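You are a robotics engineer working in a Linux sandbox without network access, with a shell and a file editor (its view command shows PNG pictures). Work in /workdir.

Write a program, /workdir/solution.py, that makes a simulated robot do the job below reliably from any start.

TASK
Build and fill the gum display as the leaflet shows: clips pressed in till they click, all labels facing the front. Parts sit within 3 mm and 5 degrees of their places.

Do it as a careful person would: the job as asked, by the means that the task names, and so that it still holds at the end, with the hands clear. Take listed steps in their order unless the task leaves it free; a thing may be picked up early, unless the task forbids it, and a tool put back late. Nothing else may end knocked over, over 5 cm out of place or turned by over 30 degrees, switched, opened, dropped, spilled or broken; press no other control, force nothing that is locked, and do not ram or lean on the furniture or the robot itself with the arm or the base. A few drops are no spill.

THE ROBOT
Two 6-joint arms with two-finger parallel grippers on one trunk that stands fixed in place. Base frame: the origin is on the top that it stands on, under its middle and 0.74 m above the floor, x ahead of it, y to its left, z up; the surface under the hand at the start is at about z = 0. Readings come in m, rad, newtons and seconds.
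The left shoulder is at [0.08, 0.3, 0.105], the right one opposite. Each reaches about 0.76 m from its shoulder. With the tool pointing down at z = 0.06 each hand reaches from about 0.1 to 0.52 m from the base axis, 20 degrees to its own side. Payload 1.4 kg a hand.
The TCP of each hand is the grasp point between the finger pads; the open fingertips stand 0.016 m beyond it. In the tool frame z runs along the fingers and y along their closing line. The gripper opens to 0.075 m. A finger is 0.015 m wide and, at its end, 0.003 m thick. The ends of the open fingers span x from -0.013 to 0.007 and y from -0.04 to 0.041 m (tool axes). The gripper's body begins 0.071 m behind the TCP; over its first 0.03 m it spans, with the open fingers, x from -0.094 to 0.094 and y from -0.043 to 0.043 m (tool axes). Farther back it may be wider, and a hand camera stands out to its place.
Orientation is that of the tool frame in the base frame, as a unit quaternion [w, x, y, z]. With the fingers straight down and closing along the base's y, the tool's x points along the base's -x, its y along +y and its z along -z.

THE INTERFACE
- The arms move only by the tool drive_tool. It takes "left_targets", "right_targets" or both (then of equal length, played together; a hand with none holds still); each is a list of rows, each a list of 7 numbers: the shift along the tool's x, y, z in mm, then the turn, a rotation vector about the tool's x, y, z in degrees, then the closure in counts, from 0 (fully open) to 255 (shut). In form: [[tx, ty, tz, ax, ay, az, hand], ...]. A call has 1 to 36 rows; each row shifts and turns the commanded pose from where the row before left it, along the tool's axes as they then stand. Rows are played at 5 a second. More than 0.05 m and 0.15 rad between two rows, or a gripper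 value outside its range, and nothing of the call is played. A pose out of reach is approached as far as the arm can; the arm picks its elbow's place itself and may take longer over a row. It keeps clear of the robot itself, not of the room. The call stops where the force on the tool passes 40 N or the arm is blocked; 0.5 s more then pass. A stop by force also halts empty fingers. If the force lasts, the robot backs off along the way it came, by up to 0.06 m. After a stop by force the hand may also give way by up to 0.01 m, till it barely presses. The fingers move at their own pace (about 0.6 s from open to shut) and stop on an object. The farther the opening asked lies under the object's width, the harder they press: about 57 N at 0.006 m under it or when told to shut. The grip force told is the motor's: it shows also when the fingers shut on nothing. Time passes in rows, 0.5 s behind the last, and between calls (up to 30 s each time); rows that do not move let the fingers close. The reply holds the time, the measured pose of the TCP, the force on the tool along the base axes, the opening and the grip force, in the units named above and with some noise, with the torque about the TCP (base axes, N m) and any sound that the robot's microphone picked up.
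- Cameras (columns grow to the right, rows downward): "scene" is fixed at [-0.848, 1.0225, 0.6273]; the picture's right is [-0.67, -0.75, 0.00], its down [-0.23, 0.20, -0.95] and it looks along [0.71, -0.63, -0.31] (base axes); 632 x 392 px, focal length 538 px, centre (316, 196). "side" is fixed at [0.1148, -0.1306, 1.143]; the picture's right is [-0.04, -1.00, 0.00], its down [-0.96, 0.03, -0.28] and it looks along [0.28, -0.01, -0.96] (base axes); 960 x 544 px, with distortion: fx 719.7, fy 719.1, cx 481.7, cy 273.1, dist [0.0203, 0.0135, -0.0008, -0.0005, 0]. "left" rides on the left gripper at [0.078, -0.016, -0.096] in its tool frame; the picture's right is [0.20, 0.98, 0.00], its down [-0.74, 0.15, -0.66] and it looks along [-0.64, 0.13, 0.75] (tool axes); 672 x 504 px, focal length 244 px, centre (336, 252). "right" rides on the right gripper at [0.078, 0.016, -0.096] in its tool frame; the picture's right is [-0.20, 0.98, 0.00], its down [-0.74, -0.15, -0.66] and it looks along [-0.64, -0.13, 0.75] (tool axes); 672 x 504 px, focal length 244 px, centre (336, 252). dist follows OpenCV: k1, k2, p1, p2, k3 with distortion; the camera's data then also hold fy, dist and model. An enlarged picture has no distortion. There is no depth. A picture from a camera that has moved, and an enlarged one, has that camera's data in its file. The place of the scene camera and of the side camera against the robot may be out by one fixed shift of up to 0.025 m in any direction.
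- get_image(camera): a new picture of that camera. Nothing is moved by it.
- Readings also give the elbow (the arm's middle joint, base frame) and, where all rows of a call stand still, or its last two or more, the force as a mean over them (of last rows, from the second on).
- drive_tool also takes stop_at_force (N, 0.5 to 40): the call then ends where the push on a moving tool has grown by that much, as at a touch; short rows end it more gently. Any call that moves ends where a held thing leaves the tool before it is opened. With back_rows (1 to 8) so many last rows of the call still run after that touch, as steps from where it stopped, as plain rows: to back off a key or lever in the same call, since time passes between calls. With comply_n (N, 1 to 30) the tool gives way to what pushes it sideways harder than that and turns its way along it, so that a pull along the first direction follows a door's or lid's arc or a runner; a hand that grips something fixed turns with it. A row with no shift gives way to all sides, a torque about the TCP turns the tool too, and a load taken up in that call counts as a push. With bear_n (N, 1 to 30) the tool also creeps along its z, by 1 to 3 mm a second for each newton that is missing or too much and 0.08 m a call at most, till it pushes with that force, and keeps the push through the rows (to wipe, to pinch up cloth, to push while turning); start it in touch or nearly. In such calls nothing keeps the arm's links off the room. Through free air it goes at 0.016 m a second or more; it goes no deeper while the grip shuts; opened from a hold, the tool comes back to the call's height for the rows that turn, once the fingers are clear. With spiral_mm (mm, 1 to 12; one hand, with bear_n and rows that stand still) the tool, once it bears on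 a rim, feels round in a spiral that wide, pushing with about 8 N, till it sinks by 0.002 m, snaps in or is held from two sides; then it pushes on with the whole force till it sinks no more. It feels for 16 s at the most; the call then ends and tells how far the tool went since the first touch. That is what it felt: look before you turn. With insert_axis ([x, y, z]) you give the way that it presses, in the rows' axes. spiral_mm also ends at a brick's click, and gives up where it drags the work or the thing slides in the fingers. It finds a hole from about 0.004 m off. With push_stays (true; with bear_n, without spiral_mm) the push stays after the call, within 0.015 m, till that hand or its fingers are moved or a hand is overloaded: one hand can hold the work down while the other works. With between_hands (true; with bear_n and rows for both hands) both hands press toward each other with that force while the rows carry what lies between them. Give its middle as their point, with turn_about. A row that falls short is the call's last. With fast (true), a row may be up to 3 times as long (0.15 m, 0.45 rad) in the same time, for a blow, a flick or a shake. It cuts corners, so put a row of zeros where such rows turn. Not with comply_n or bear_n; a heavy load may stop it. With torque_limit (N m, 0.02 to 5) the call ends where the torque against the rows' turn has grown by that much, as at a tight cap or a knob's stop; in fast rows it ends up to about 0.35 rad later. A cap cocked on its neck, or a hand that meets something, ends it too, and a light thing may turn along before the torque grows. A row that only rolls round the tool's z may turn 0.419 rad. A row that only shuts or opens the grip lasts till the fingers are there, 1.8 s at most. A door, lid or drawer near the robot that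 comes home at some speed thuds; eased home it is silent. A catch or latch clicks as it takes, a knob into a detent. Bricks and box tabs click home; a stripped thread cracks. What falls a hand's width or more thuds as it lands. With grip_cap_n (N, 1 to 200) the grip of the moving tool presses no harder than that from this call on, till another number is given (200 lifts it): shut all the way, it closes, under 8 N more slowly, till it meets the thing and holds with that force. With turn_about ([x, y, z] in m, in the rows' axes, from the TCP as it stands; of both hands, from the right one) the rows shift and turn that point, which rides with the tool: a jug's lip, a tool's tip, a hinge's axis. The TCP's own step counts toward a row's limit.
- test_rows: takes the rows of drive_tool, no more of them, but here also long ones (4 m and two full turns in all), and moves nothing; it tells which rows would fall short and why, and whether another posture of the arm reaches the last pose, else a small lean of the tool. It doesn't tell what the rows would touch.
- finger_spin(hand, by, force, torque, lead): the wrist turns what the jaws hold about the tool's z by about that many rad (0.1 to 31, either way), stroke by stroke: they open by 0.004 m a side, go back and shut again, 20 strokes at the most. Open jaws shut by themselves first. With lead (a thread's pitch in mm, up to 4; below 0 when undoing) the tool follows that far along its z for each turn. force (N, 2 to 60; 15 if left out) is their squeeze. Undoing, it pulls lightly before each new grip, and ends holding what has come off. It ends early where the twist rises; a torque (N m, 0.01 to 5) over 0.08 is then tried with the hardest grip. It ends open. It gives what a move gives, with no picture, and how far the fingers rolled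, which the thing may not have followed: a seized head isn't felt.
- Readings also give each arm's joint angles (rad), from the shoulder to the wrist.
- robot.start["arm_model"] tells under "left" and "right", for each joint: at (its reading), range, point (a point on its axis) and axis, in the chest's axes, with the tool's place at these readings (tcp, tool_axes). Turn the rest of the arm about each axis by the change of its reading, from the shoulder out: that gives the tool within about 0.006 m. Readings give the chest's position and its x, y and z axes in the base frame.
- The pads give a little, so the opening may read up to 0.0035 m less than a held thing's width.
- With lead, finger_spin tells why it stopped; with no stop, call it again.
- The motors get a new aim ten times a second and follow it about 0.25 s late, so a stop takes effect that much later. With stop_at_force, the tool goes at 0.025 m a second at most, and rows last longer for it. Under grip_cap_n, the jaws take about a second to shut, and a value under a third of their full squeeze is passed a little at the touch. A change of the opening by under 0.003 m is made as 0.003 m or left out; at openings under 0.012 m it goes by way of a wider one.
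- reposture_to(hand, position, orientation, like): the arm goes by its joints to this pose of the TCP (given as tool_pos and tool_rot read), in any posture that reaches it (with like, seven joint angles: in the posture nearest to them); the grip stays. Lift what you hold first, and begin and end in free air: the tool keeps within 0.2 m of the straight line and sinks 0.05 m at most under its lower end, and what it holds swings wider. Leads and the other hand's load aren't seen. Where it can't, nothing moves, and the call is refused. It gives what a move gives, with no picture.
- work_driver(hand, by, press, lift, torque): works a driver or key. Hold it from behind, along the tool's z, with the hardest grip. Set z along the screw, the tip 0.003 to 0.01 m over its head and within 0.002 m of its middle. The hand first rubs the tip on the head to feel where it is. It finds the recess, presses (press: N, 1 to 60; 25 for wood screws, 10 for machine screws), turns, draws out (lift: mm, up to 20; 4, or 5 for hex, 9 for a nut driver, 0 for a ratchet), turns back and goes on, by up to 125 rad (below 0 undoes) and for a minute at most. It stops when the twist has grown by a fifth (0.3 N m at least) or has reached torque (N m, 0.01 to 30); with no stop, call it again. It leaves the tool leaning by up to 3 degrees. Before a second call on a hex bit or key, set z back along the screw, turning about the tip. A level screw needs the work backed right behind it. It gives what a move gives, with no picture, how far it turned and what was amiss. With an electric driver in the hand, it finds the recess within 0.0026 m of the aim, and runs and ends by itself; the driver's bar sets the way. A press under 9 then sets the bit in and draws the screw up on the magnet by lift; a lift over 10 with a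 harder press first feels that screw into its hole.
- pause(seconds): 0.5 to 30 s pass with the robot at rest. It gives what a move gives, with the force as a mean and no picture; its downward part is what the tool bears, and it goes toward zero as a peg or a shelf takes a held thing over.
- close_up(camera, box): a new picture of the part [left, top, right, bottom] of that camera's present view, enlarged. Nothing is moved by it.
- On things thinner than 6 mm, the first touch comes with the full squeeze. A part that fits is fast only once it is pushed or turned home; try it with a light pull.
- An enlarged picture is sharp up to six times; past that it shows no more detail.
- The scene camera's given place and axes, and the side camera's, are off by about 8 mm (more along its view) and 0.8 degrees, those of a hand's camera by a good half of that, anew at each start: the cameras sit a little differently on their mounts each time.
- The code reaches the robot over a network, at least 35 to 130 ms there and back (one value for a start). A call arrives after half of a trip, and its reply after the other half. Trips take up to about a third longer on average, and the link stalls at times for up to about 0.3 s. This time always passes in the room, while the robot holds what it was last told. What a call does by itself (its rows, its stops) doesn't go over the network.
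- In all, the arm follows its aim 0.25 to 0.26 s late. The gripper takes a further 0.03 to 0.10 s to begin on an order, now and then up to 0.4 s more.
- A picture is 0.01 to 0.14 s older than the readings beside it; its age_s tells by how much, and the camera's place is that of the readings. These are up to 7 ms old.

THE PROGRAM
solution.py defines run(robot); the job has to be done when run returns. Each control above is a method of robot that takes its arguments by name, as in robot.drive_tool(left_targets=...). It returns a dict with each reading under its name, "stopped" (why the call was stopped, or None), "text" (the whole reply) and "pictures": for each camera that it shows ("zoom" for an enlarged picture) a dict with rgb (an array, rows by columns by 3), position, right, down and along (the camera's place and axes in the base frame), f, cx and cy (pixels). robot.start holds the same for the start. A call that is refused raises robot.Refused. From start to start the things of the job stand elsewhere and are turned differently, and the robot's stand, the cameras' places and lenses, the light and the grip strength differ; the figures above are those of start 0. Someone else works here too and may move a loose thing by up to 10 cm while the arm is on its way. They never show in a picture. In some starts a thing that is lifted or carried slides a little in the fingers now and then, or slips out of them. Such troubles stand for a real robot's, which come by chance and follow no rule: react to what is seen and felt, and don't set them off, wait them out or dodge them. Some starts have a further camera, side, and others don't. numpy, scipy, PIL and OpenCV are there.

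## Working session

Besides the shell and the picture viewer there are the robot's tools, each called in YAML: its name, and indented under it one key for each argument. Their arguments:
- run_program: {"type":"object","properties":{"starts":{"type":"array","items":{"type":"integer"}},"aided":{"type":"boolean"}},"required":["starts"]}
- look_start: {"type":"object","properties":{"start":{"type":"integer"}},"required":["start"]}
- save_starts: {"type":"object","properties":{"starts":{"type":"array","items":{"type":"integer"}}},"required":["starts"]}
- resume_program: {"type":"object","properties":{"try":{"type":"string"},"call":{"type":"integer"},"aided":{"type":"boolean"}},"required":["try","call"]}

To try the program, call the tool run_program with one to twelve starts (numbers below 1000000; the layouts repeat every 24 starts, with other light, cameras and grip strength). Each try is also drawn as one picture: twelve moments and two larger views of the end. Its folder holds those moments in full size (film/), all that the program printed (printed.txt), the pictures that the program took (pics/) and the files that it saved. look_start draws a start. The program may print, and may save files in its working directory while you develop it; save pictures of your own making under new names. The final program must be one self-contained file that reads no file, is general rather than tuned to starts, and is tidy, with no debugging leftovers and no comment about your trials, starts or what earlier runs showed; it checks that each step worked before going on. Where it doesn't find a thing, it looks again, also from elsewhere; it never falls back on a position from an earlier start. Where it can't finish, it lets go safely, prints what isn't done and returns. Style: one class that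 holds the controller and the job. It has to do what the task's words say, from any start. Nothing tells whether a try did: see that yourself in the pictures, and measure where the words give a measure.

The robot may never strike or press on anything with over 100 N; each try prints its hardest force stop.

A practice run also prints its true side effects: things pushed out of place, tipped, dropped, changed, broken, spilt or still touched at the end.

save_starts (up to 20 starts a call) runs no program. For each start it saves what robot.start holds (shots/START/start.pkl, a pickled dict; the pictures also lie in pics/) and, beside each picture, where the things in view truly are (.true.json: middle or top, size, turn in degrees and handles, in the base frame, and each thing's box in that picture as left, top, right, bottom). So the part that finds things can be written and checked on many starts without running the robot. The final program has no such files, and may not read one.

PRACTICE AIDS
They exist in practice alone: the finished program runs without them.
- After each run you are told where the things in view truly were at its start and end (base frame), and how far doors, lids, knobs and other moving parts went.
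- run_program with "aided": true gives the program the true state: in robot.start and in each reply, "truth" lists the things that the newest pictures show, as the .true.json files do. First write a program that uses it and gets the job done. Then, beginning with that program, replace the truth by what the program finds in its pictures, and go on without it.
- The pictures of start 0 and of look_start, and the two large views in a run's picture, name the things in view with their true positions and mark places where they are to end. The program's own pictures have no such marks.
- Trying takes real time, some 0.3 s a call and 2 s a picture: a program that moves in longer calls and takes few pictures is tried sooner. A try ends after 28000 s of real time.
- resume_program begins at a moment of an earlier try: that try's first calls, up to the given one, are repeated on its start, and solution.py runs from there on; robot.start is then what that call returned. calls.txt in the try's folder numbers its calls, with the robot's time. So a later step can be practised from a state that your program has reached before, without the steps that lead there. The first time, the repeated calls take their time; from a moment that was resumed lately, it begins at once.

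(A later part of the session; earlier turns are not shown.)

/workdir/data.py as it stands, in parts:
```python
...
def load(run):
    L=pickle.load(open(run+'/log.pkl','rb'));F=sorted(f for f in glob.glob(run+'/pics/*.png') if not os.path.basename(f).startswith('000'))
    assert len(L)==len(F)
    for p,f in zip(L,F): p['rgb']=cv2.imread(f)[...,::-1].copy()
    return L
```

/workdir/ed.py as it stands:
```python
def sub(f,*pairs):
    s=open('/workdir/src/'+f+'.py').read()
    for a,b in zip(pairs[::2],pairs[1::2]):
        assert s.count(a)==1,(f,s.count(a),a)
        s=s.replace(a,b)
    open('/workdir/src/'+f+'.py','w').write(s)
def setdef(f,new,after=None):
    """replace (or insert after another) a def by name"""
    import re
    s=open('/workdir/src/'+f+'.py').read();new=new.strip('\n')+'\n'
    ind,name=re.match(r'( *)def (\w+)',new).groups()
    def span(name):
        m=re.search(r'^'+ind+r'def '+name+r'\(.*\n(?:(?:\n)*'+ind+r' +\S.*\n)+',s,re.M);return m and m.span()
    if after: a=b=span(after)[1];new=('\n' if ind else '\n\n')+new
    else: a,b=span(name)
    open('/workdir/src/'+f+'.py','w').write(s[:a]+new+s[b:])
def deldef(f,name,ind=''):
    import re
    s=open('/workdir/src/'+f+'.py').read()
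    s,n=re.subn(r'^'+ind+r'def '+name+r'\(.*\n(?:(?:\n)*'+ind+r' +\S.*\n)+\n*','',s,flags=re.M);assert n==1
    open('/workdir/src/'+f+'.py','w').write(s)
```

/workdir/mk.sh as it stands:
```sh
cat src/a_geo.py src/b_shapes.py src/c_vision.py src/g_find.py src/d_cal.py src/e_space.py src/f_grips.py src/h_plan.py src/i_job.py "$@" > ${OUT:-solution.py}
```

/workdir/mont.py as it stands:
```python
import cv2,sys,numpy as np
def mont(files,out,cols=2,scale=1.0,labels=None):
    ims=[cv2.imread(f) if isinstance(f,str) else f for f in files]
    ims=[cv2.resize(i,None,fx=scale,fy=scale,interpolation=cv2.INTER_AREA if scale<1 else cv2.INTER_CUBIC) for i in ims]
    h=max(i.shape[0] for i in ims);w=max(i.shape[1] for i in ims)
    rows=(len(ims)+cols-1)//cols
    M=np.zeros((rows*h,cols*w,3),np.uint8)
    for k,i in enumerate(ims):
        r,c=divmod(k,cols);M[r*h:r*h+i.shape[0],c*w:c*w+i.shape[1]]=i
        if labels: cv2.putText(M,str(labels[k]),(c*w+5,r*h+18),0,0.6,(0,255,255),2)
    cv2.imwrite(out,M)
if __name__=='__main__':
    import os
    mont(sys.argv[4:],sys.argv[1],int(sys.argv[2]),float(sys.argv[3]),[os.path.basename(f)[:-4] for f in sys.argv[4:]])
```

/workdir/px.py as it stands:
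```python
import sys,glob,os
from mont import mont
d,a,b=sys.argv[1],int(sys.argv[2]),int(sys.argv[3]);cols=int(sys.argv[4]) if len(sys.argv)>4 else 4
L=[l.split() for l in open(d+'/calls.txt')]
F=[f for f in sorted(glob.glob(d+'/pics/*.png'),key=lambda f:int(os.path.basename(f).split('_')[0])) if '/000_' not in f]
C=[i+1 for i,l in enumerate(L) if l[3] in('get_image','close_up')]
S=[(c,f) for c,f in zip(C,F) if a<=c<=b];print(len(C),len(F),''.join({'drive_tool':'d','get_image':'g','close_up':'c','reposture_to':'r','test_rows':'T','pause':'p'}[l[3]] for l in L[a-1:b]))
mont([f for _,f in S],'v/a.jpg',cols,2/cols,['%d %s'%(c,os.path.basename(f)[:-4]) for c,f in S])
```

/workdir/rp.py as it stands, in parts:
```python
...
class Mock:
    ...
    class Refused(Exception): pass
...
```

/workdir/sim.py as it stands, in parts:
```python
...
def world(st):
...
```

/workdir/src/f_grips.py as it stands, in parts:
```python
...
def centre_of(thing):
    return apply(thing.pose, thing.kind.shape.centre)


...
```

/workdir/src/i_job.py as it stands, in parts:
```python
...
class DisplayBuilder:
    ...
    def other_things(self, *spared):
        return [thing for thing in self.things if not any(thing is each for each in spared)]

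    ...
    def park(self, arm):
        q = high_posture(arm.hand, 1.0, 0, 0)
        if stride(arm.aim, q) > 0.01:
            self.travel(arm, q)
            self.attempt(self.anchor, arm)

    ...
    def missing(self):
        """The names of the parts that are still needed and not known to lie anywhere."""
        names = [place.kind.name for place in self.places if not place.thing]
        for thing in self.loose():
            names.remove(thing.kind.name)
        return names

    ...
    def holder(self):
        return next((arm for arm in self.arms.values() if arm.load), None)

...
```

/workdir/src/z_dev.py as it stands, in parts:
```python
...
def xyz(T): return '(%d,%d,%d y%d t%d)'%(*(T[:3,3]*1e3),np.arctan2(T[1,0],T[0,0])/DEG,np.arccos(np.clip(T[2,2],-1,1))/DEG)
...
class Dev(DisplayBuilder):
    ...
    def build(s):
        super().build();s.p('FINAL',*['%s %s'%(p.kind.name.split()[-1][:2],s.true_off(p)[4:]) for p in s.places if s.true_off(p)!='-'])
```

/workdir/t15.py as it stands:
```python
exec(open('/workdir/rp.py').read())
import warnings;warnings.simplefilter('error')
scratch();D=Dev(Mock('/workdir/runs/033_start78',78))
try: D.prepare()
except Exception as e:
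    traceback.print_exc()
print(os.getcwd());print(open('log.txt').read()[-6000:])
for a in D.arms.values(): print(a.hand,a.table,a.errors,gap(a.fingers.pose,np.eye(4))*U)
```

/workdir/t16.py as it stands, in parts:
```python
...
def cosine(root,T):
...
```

View /workdir/v/a.jpg

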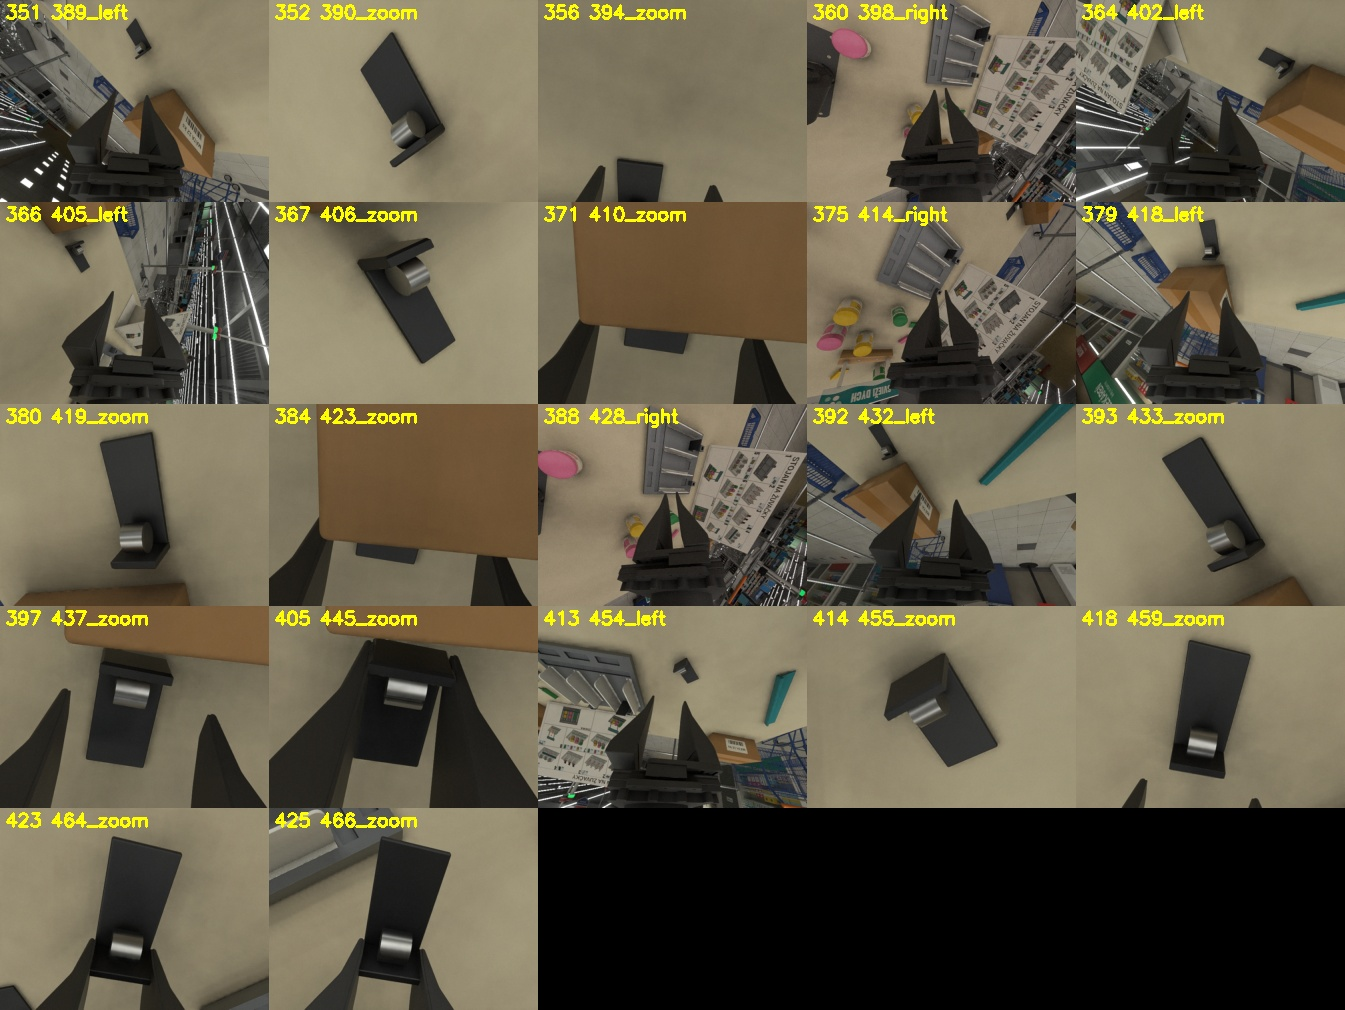

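```bash
cd /workdir && python px.py runs/033_start80 1026 1042 5; cp v/a.jpg v/b1.jpg; python px.py runs/033_start81 1044 1060 5; cp v/a.jpg v/b2.jpg; python px.py runs/033_start82 903 919 5; cp v/a.jpg v/b3.jpg;  python px.py runs/033_start82 1011 1027 5; cp v/a.jpg v/b4.jpg; python px.py runs/033_start80 68 89 5; cp v/a.jpg v/b5.jpg; python - <<'E'
import cv2,numpy as np
cv2.imwrite('v/a.jpg',np.vstack([cv2.imread('v/b%d.jpg'%i) for i in range(1,6)]))
E
```

```text
475 475 Tdcdddddrddrdgdrd
436 436 cdddddddrddrdgdrd
519 519 dcddddcdrddrdgdrd
519 519 ddddddcdrddrdgdrd
475 475 gcdTdcdddddcdrddrdgdrd
```

View /workdir/v/a.jpg

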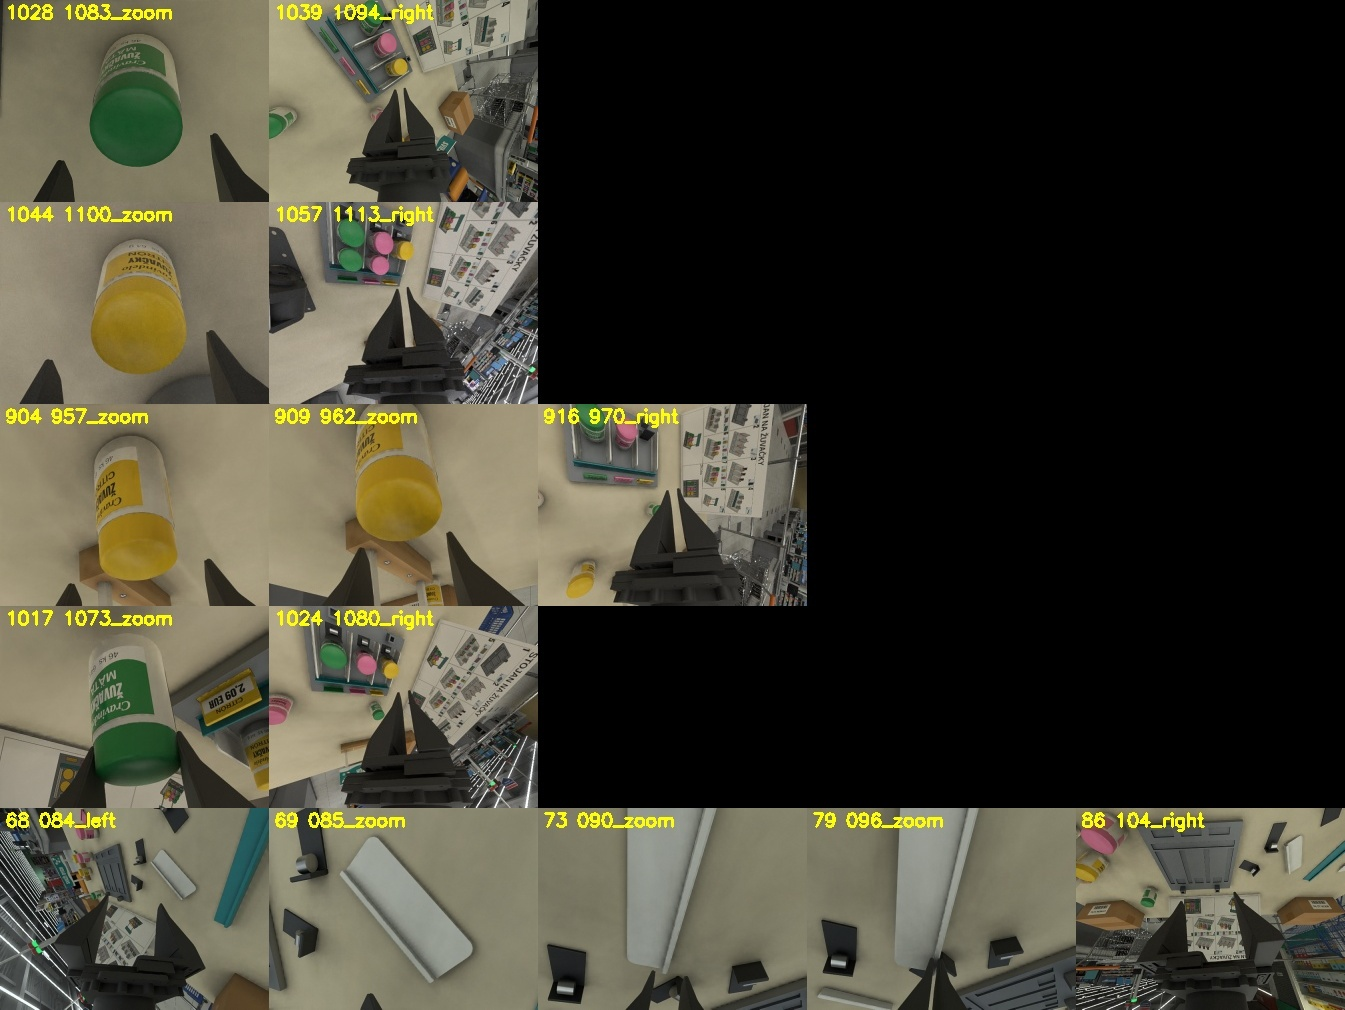

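```bash
cd /workdir && python - <<'E'
from ed import sub
sub('a_geo','np.where(abs(cosine) <= 1, cosine, np.nan)','np.where(abs(cosine) < 1.05, cosine.clip(-1, 1), np.nan)','NaN where the arm is too short','NaN where the arm is clearly too short')
sub('i_job','kind, found = self.kinds["base"], []','self.things, kind, found = [], self.kinds["base"], []')
E
cat > src/r_prep.py <<'E'
class P(Dev):
    n=0
    def find_base(s,v):
        super().find_base(v);s.n+=1
        if s.n==1: raise RuntimeError('forced')
    def take_stock(s,v):
        super().take_stock(v);print(len(s.things),s.missing(),xyz(s.base.pose))
        if s.n==2: raise RuntimeError('forced')
    def fill(s,places,lenience): return super().fill(places[:1],lenience) and False
def run(robot): P(robot).build()
E
sed -i 's/^import warnings.*$//' t15.py; python t15.py 2>&1 | tail -8 | cut -c1-200; sh mk.sh src/z_dev.py src/r_prep.py
```

```text
44 65s    fit l base q0.88 [-0.3 0.8 0.3 -0.3 -0.1 0.1] sd [0.1 0.1 0.1 0.0 0.1 0.0]
46 71s    fit l base q0.87 [-3.6 -0.9 -2.5 0.5 0.5 -0.5] sd [0.0 0.1 0.1 0.0 0.1 0.0]
48 73s    fit l base q0.89 [-0.9 -1.1 0.6 -0.1 0.2 -0.2] sd [0.1 0.0 0.1 0.0 0.0 0.0]
50 74s    fit l base q0.88 [-2.9 0.7 0.2 -0.0 -0.1 -0.1] sd [0.0 0.1 0.1 0.0 0.1 0.0]
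52 77s    fit l base q0.90 [2.6 1.4 0.1 0.0 -0.2 0.3] sd [0.1 0.0 0.1 0.1 0.1 0.0]

left [119.93 108.05  86.27] [-0.11  0.6   0.04 -0.95  0.55 -1.11  0.53  0.04  0.2  -0.08 -0.11 -0.56  0.38  0.06  0.52 -0.82 -1.22 -0.02 -0.15  2.4  -0.62  0.15] [ 0.78  2.83  0.35 -0.18 -0.11  0.36]
right [108.55  97.5   78.88] [ 0.04  0.9   0.02 -0.65  0.67  0.34  0.25 -0.   -0.06 -0.18 -0.38 -0.42  0.22  0.11 -0.3  -0.83 -0.05  0.18 -0.08 -1.13 -0.77 -0.15] [ 1.67 -1.47  0.7   0.27 -0.24  0.02]
```

run_program:
  starts: [78,74,81]
  aided: true

```text
start 78: the program ran to its end; ended at 471 s after 247 calls; force stops 0; side effects: none; picture: runs/035_start78/film.png
truly, at the start (base frame, m): display base middle [0.408, -0.232, 0.019], turned -87.0 degrees; mint gum pot middle [0.293, -0.602, 0.038], turned 76.0 degrees; mint gum pot middle [0.324, -0.45, 0.038], turned 35.0 degrees; strawberry gum pot middle [0.324, -0.744, 0.038], turned 4.0 degrees; strawberry gum pot middle [0.196, -0.547, 0.038], turned 128.0 degrees; lemon gum pot middle [0.442, -0.451, 0.038], turned -89.0 degrees; lemon gum pot middle [0.537, -0.714, 0.038], turned 90.0 degrees; header sign middle [0.39, -0.667, 0.089], turned -174.0 degrees; lane divider middle [0.222, -0.327, 0.005], turned 128.0 degrees; lane divider middle [0.382, 0.203, 0.005], turned 96.0 degrees; lane divider middle [0.221, -0.195, 0.005], turned -155.0 degrees; lane divider middle [0.366, 0.019, 0.005], turned -84.0 degrees; front rail middle [0.11, 0.029, 0.005], turned -66.0 degrees; pusher middle [0.502, 0.063, 0.012], turned 173.0 degrees; mint price ticket middle [0.233, -0.434, 0.004], turned 101.0 degrees; pusher middle [0.379, -0.037, 0.012], turned 108.0 degrees
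truly, at the end (base frame, m): display base middle [0.408, -0.232, 0.019], turned -87.0 degrees; mint gum pot middle [0.293, -0.602, 0.038], turned 76.0 degrees; mint gum pot middle [0.324, -0.45, 0.038], turned 35.0 degrees; strawberry gum pot middle [0.324, -0.744, 0.038], turned 4.0 degrees; strawberry gum pot middle [0.196, -0.547, 0.038], turned 128.0 degrees; lemon gum pot middle [0.442, -0.451, 0.038], turned -89.0 degrees; lemon gum pot middle [0.537, -0.714, 0.038], turned 90.0 degrees; header sign middle [0.39, -0.667, 0.089], turned -174.0 degrees; lane divider middle [0.222, -0.327, 0.005], turned 128.0 degrees; lane divider middle [0.382, 0.203, 0.005], turned 96.0 degrees; lane divider middle [0.412, -0.133, 0.029], turned 93.0 degrees; lane divider middle [0.366, 0.019, 0.005], turned -84.0 degrees; front rail middle [0.11, 0.029, 0.005], turned -66.0 degrees; pusher middle [0.502, 0.063, 0.012], turned 173.0 degrees; mint price ticket middle [0.233, -0.434, 0.004], turned 101.0 degrees; pusher middle [0.379, -0.037, 0.012], turned 108.0 degrees
23 [] (407,-231,0 y-87 t0)
23 [] (407,-231,0 y-87 t0)
Not done: divider, divider, divider, pusher, pusher, pusher, rail, mint ticket, strawberry ticket, lemon ticket, mint pot, strawberry pot, lemon pot, mint pot, strawberry pot, lemon pot, sign (forced).

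start 74: the program ran to its end; ended at 486 s after 261 calls; force stops 0; side effects: none; picture: runs/035_start74/film.png
truly, at the start (base frame, m): display base middle [0.415, 0.197, 0.019], turned 2.0 degrees; mint gum pot middle [0.401, -0.014, 0.038], turned -54.0 degrees; mint gum pot middle [0.163, 0.283, 0.038], turned 153.0 degrees; strawberry gum pot middle [0.207, 0.062, 0.038], turned 5.0 degrees; strawberry gum pot middle [0.277, -0.027, 0.038], turned -127.0 degrees; lemon gum pot middle [0.484, -0.019, 0.038], turned -96.0 degrees; lemon gum pot middle [0.269, -0.278, 0.038], turned -33.0 degrees; header sign middle [0.296, -0.181, 0.089], turned 165.0 degrees; lane divider middle [0.465, 0.397, 0.005], turned -133.0 degrees; lane divider middle [0.33, 0.464, 0.005], turned 55.0 degrees; lane divider middle [0.694, 0.428, 0.005], turned -25.0 degrees; lane divider middle [0.314, 0.582, 0.005], turned -109.0 degrees; front rail middle [0.455, 0.702, 0.005], turned -82.0 degrees; pusher middle [0.638, 0.62, 0.012], turned -26.0 degrees; mint price ticket middle [0.136, 0.003, 0.004], turned -80.0 degrees; pusher middle [0.455, 0.557, 0.012], turned 80.0 degrees
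truly, at the end (base frame, m): display base middle [0.415, 0.197, 0.019], turned 2.0 degrees; mint gum pot middle [0.401, -0.014, 0.038], turned -54.0 degrees; mint gum pot middle [0.163, 0.283, 0.038], turned 153.0 degrees; strawberry gum pot middle [0.207, 0.062, 0.038], turned 5.0 degrees; strawberry gum pot middle [0.277, -0.027, 0.038], turned -127.0 degrees; lemon gum pot middle [0.484, -0.019, 0.038], turned -96.0 degrees; lemon gum pot middle [0.269, -0.278, 0.038], turned -33.0 degrees; header sign middle [0.296, -0.181, 0.089], turned 165.0 degrees; lane divider middle [0.465, 0.397, 0.005], turned -133.0 degrees; lane divider middle [0.316, 0.203, 0.029], turned -178.0 degrees; lane divider middle [0.694, 0.428, 0.005], turned -25.0 degrees; lane divider middle [0.314, 0.582, 0.005], turned -109.0 degrees; front rail middle [0.455, 0.702, 0.005], turned -82.0 degrees; pusher middle [0.638, 0.62, 0.012], turned -26.0 degrees; mint price ticket middle [0.136, 0.003, 0.004], turned -80.0 degrees; pusher middle [0.455, 0.557, 0.012], turned 80.0 degrees
23 [] (416,196,0 y2 t0)
23 [] (416,197,0 y2 t0)
Not done: divider, divider, divider, pusher, pusher, pusher, rail, mint ticket, strawberry ticket, lemon ticket, mint pot, strawberry pot, lemon pot, mint pot, strawberry pot, lemon pot, sign (forced).

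start 81: the program ran to its end; ended at 444 s after 246 calls; force stops 0; side effects: none; picture: runs/035_start81/film.png
truly, at the start (base frame, m): display base middle [0.271, -0.227, 0.019], turned -9.0 degrees; mint gum pot middle [0.217, -0.714, 0.038], turned -25.0 degrees; mint gum pot middle [0.134, -0.404, 0.038], turned -118.0 degrees; strawberry gum pot middle [0.26, -0.417, 0.038], turned -2.0 degrees; strawberry gum pot middle [0.362, -0.448, 0.038], turned 99.0 degrees; lemon gum pot middle [0.321, -0.725, 0.038], turned 163.0 degrees; lemon gum pot middle [0.04, -0.511, 0.038], turned 63.0 degrees; header sign middle [0.293, -0.627, 0.089], turned 178.0 degrees; lane divider middle [0.449, -0.209, 0.005], turned 176.0 degrees; lane divider middle [0.384, -0.001, 0.005], turned -113.0 degrees; lane divider middle [0.185, 0.04, 0.005], turned 65.0 degrees; lane divider middle [0.39, 0.301, 0.005], turned 119.0 degrees; front rail middle [0.275, 0.153, 0.005], turned 171.0 degrees; pusher middle [0.076, -0.137, 0.012], turned 20.0 degrees; mint price ticket middle [0.443, -0.363, 0.004], turned 54.0 degrees; pusher middle [0.454, -0.084, 0.012], turned -69.0 degrees
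truly, at the end (base frame, m): display base middle [0.271, -0.227, 0.019], turned -9.0 degrees; mint gum pot middle [0.217, -0.714, 0.038], turned -25.0 degrees; mint gum pot middle [0.134, -0.404, 0.038], turned -118.0 degrees; strawberry gum pot middle [0.26, -0.417, 0.038], turned -2.0 degrees; strawberry gum pot middle [0.362, -0.448, 0.038], turned 99.0 degrees; lemon gum pot middle [0.321, -0.725, 0.038], turned 163.0 degrees; lemon gum pot middle [0.04, -0.511, 0.038], turned 63.0 degrees; header sign middle [0.293, -0.627, 0.089], turned 178.0 degrees; lane divider middle [0.449, -0.209, 0.005], turned 176.0 degrees; lane divider middle [0.175, -0.201, 0.029], turned 170.0 degrees; lane divider middle [0.185, 0.04, 0.005], turned 65.0 degrees; lane divider middle [0.39, 0.301, 0.005], turned 119.0 degrees; front rail middle [0.275, 0.153, 0.005], turned 171.0 degrees; pusher middle [0.076, -0.137, 0.012], turned 20.0 degrees; mint price ticket middle [0.443, -0.363, 0.004], turned 54.0 degrees; pusher middle [0.454, -0.084, 0.012], turned -69.0 degrees
23 [] (271,-226,0 y-9 t0)
23 [] (271,-226,0 y-9 t0)
Not done: divider, divider, divider, pusher, pusher, pusher, rail, mint ticket, strawberry ticket, lemon ticket, mint pot, strawberry pot, lemon pot, mint pot, strawberry pot, lemon pot, sign (forced).
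```

```bash
cd /workdir && cat > fuzz.py <<'E'
import sys;A=sys.argv[1:];__name__='f'
exec(open('/workdir/sim.py').read())
import collections,io,contextlib
Base=Sim
class Sim(Base):
    on=False
    def measure(s,arm,thing,*a): return None if s.on and s.f.random()<.025 else super().measure(arm,thing,*a)
    def inspect(s,arm,thing):
        super().inspect(arm,thing)
        if s.f.random()<.05: s.lost,s.last_seen=s.lost+[thing],centre_of(thing);raise RuntimeError('fz lost')
    def grasp(s,arm,thing,*a):
        if not s.holder(): thing.origin=thing.pose
        super().grasp(arm,thing,*a)
    def look_round(s):
        for arm in s.arms.values(): s.park(arm)
        s.things=s.other_things(*s.lost);s.lost=[]
        if s.f.random()<.8:
            for t in s.all:
                if not any(t is x for x in s.things):
                    if getattr(t,'dropped',0): t.pose=t.origin;t.dropped=0
                    s.things.append(t)
    def anchor(s,arm):
        if s.on and s.f.random()<.1: raise s.robot.Refused('fz refused')
        super().anchor(arm)
    def read(s,r):
        if s.on:
            if s.f.random()<.012: r['stopped']='fz force'
            h=s.holder()
            if h and s.f.random()<.008: r['stopped']='fz left';h.w=0;h.load.dropped=1
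        super().read(r)
    def attempt(s,f,*a):
        r=super().attempt(f,*a)
        if not r:
            e=s.trouble;s.seen[(f.__name__,type(e).__name__[:5],str(e)[-34:])]+=1
            if isinstance(e,ValueError): sys.stderr.write(''.join(traceback.format_tb(e.__traceback__)[-3:])+str(e)+'\n')
        return r
for st in map(int,A):
    t0=time.time();D=world(st%24);D.prepare=lambda:None;D.f=np.random.default_rng(st);D.on=True;D.all=list(D.things);D.seen=collections.Counter();o=io.StringIO()
    try:
        with contextlib.redirect_stdout(o): D.build()
    except Exception: traceback.print_exc()
    print(st,'%.0fs cpu %.0f'%(D.robot.t,time.time()-t0),sum(D.seen.values()),o.getvalue().strip().split('\n')[-1][-120:],{k:v for k,v in D.seen.items() if not any(w in k[2] for w in('fz','slipped','should be'))},flush=True)
E
(timeout 560 python fuzz.py 0 2 4 6 8 10 12 > /tmp/f1.txt 2>&1 &  timeout 560 python fuzz.py 1 3 5 7 9 11 13 > /tmp/f2.txt 2>&1; wait); cat /tmp/f1.txt /tmp/f2.txt
```

```text
0 833s cpu 32 22 The display is built and filled. {}
2 1148s cpu 48 30 The display is built and filled. {}
4 1322s cpu 65 42 The display is built and filled. {('advance', 'Runti', 'no divider is in sight'): 1}
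6 998s cpu 48 23 The display is built and filled. {}
8 853s cpu 38 17 The display is built and filled. {}
10 903s cpu 40 17 The display is built and filled. {}
12 980s cpu 40 18 The display is built and filled. {('advance', 'Runti', 'no pusher is in sight'): 1}
1 866s cpu 35 17 The display is built and filled. {}
3 809s cpu 32 14 The display is built and filled. {}
5 404s cpu 21 28  lemon ticket, mint pot, strawberry pot, lemon pot, mint pot, strawberry pot, lemon pot, sign (the divider has slipped). {('advance', 'Runti', 'no divider is in sight'): 1}
7 1005s cpu 44 25 The display is built and filled. {}
9 1123s cpu 47 29 The display is built and filled. {('advance', 'Runti', 'no divider is in sight'): 1}
11 955s cpu 44 31 The display is built and filled. {('advance', 'Runti', 'no strawberry pot is in sight'): 1}
13 1050s cpu 49 35 The display is built and filled. {('advance', 'Runti', 'no divider is in sight'): 1}
```

```bash
cd /workdir && python -c "
from ed import sub
sub('i_job','TRIES = 9','TRIES = 12')" && sh mk.sh && cp solution.py old/sol_036.py && diff solution.py runs/033_start78/solution.py; awk 'length>120' solution.py | wc -l; grep -n "open(\|pickle\|truth\|print(" solution.py; grep -c "^class " solution.py; rm -rf /tmp/scr* /tmp/dev_*.py
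```

```text
157c157
<     """Joint angles, elbow up, of tool poses; NaN where the arm is clearly too short."""
---
>     """Joint angles, elbow up, of tool poses; NaN where the arm is too short."""
169c169
<     bend = np.arccos(np.where(abs(cosine) < 1.05, cosine.clip(-1, 1), np.nan))
---
>     bend = np.arccos(np.where(abs(cosine) <= 1, cosine, np.nan))
1335c1335
< TRIES = 12
---
> TRIES = 9
1661c1661
<         self.things, kind, found = [], self.kinds["base"], []
---
>         kind, found = self.kinds["base"], []
0
2313:                print(f"The {place.kind.name} needs another go: {self.trouble}.")
2330:        print(f"Not done: {', '.join(undone)} ({self.trouble})." if undone else "The display is built and filled.")
1
```

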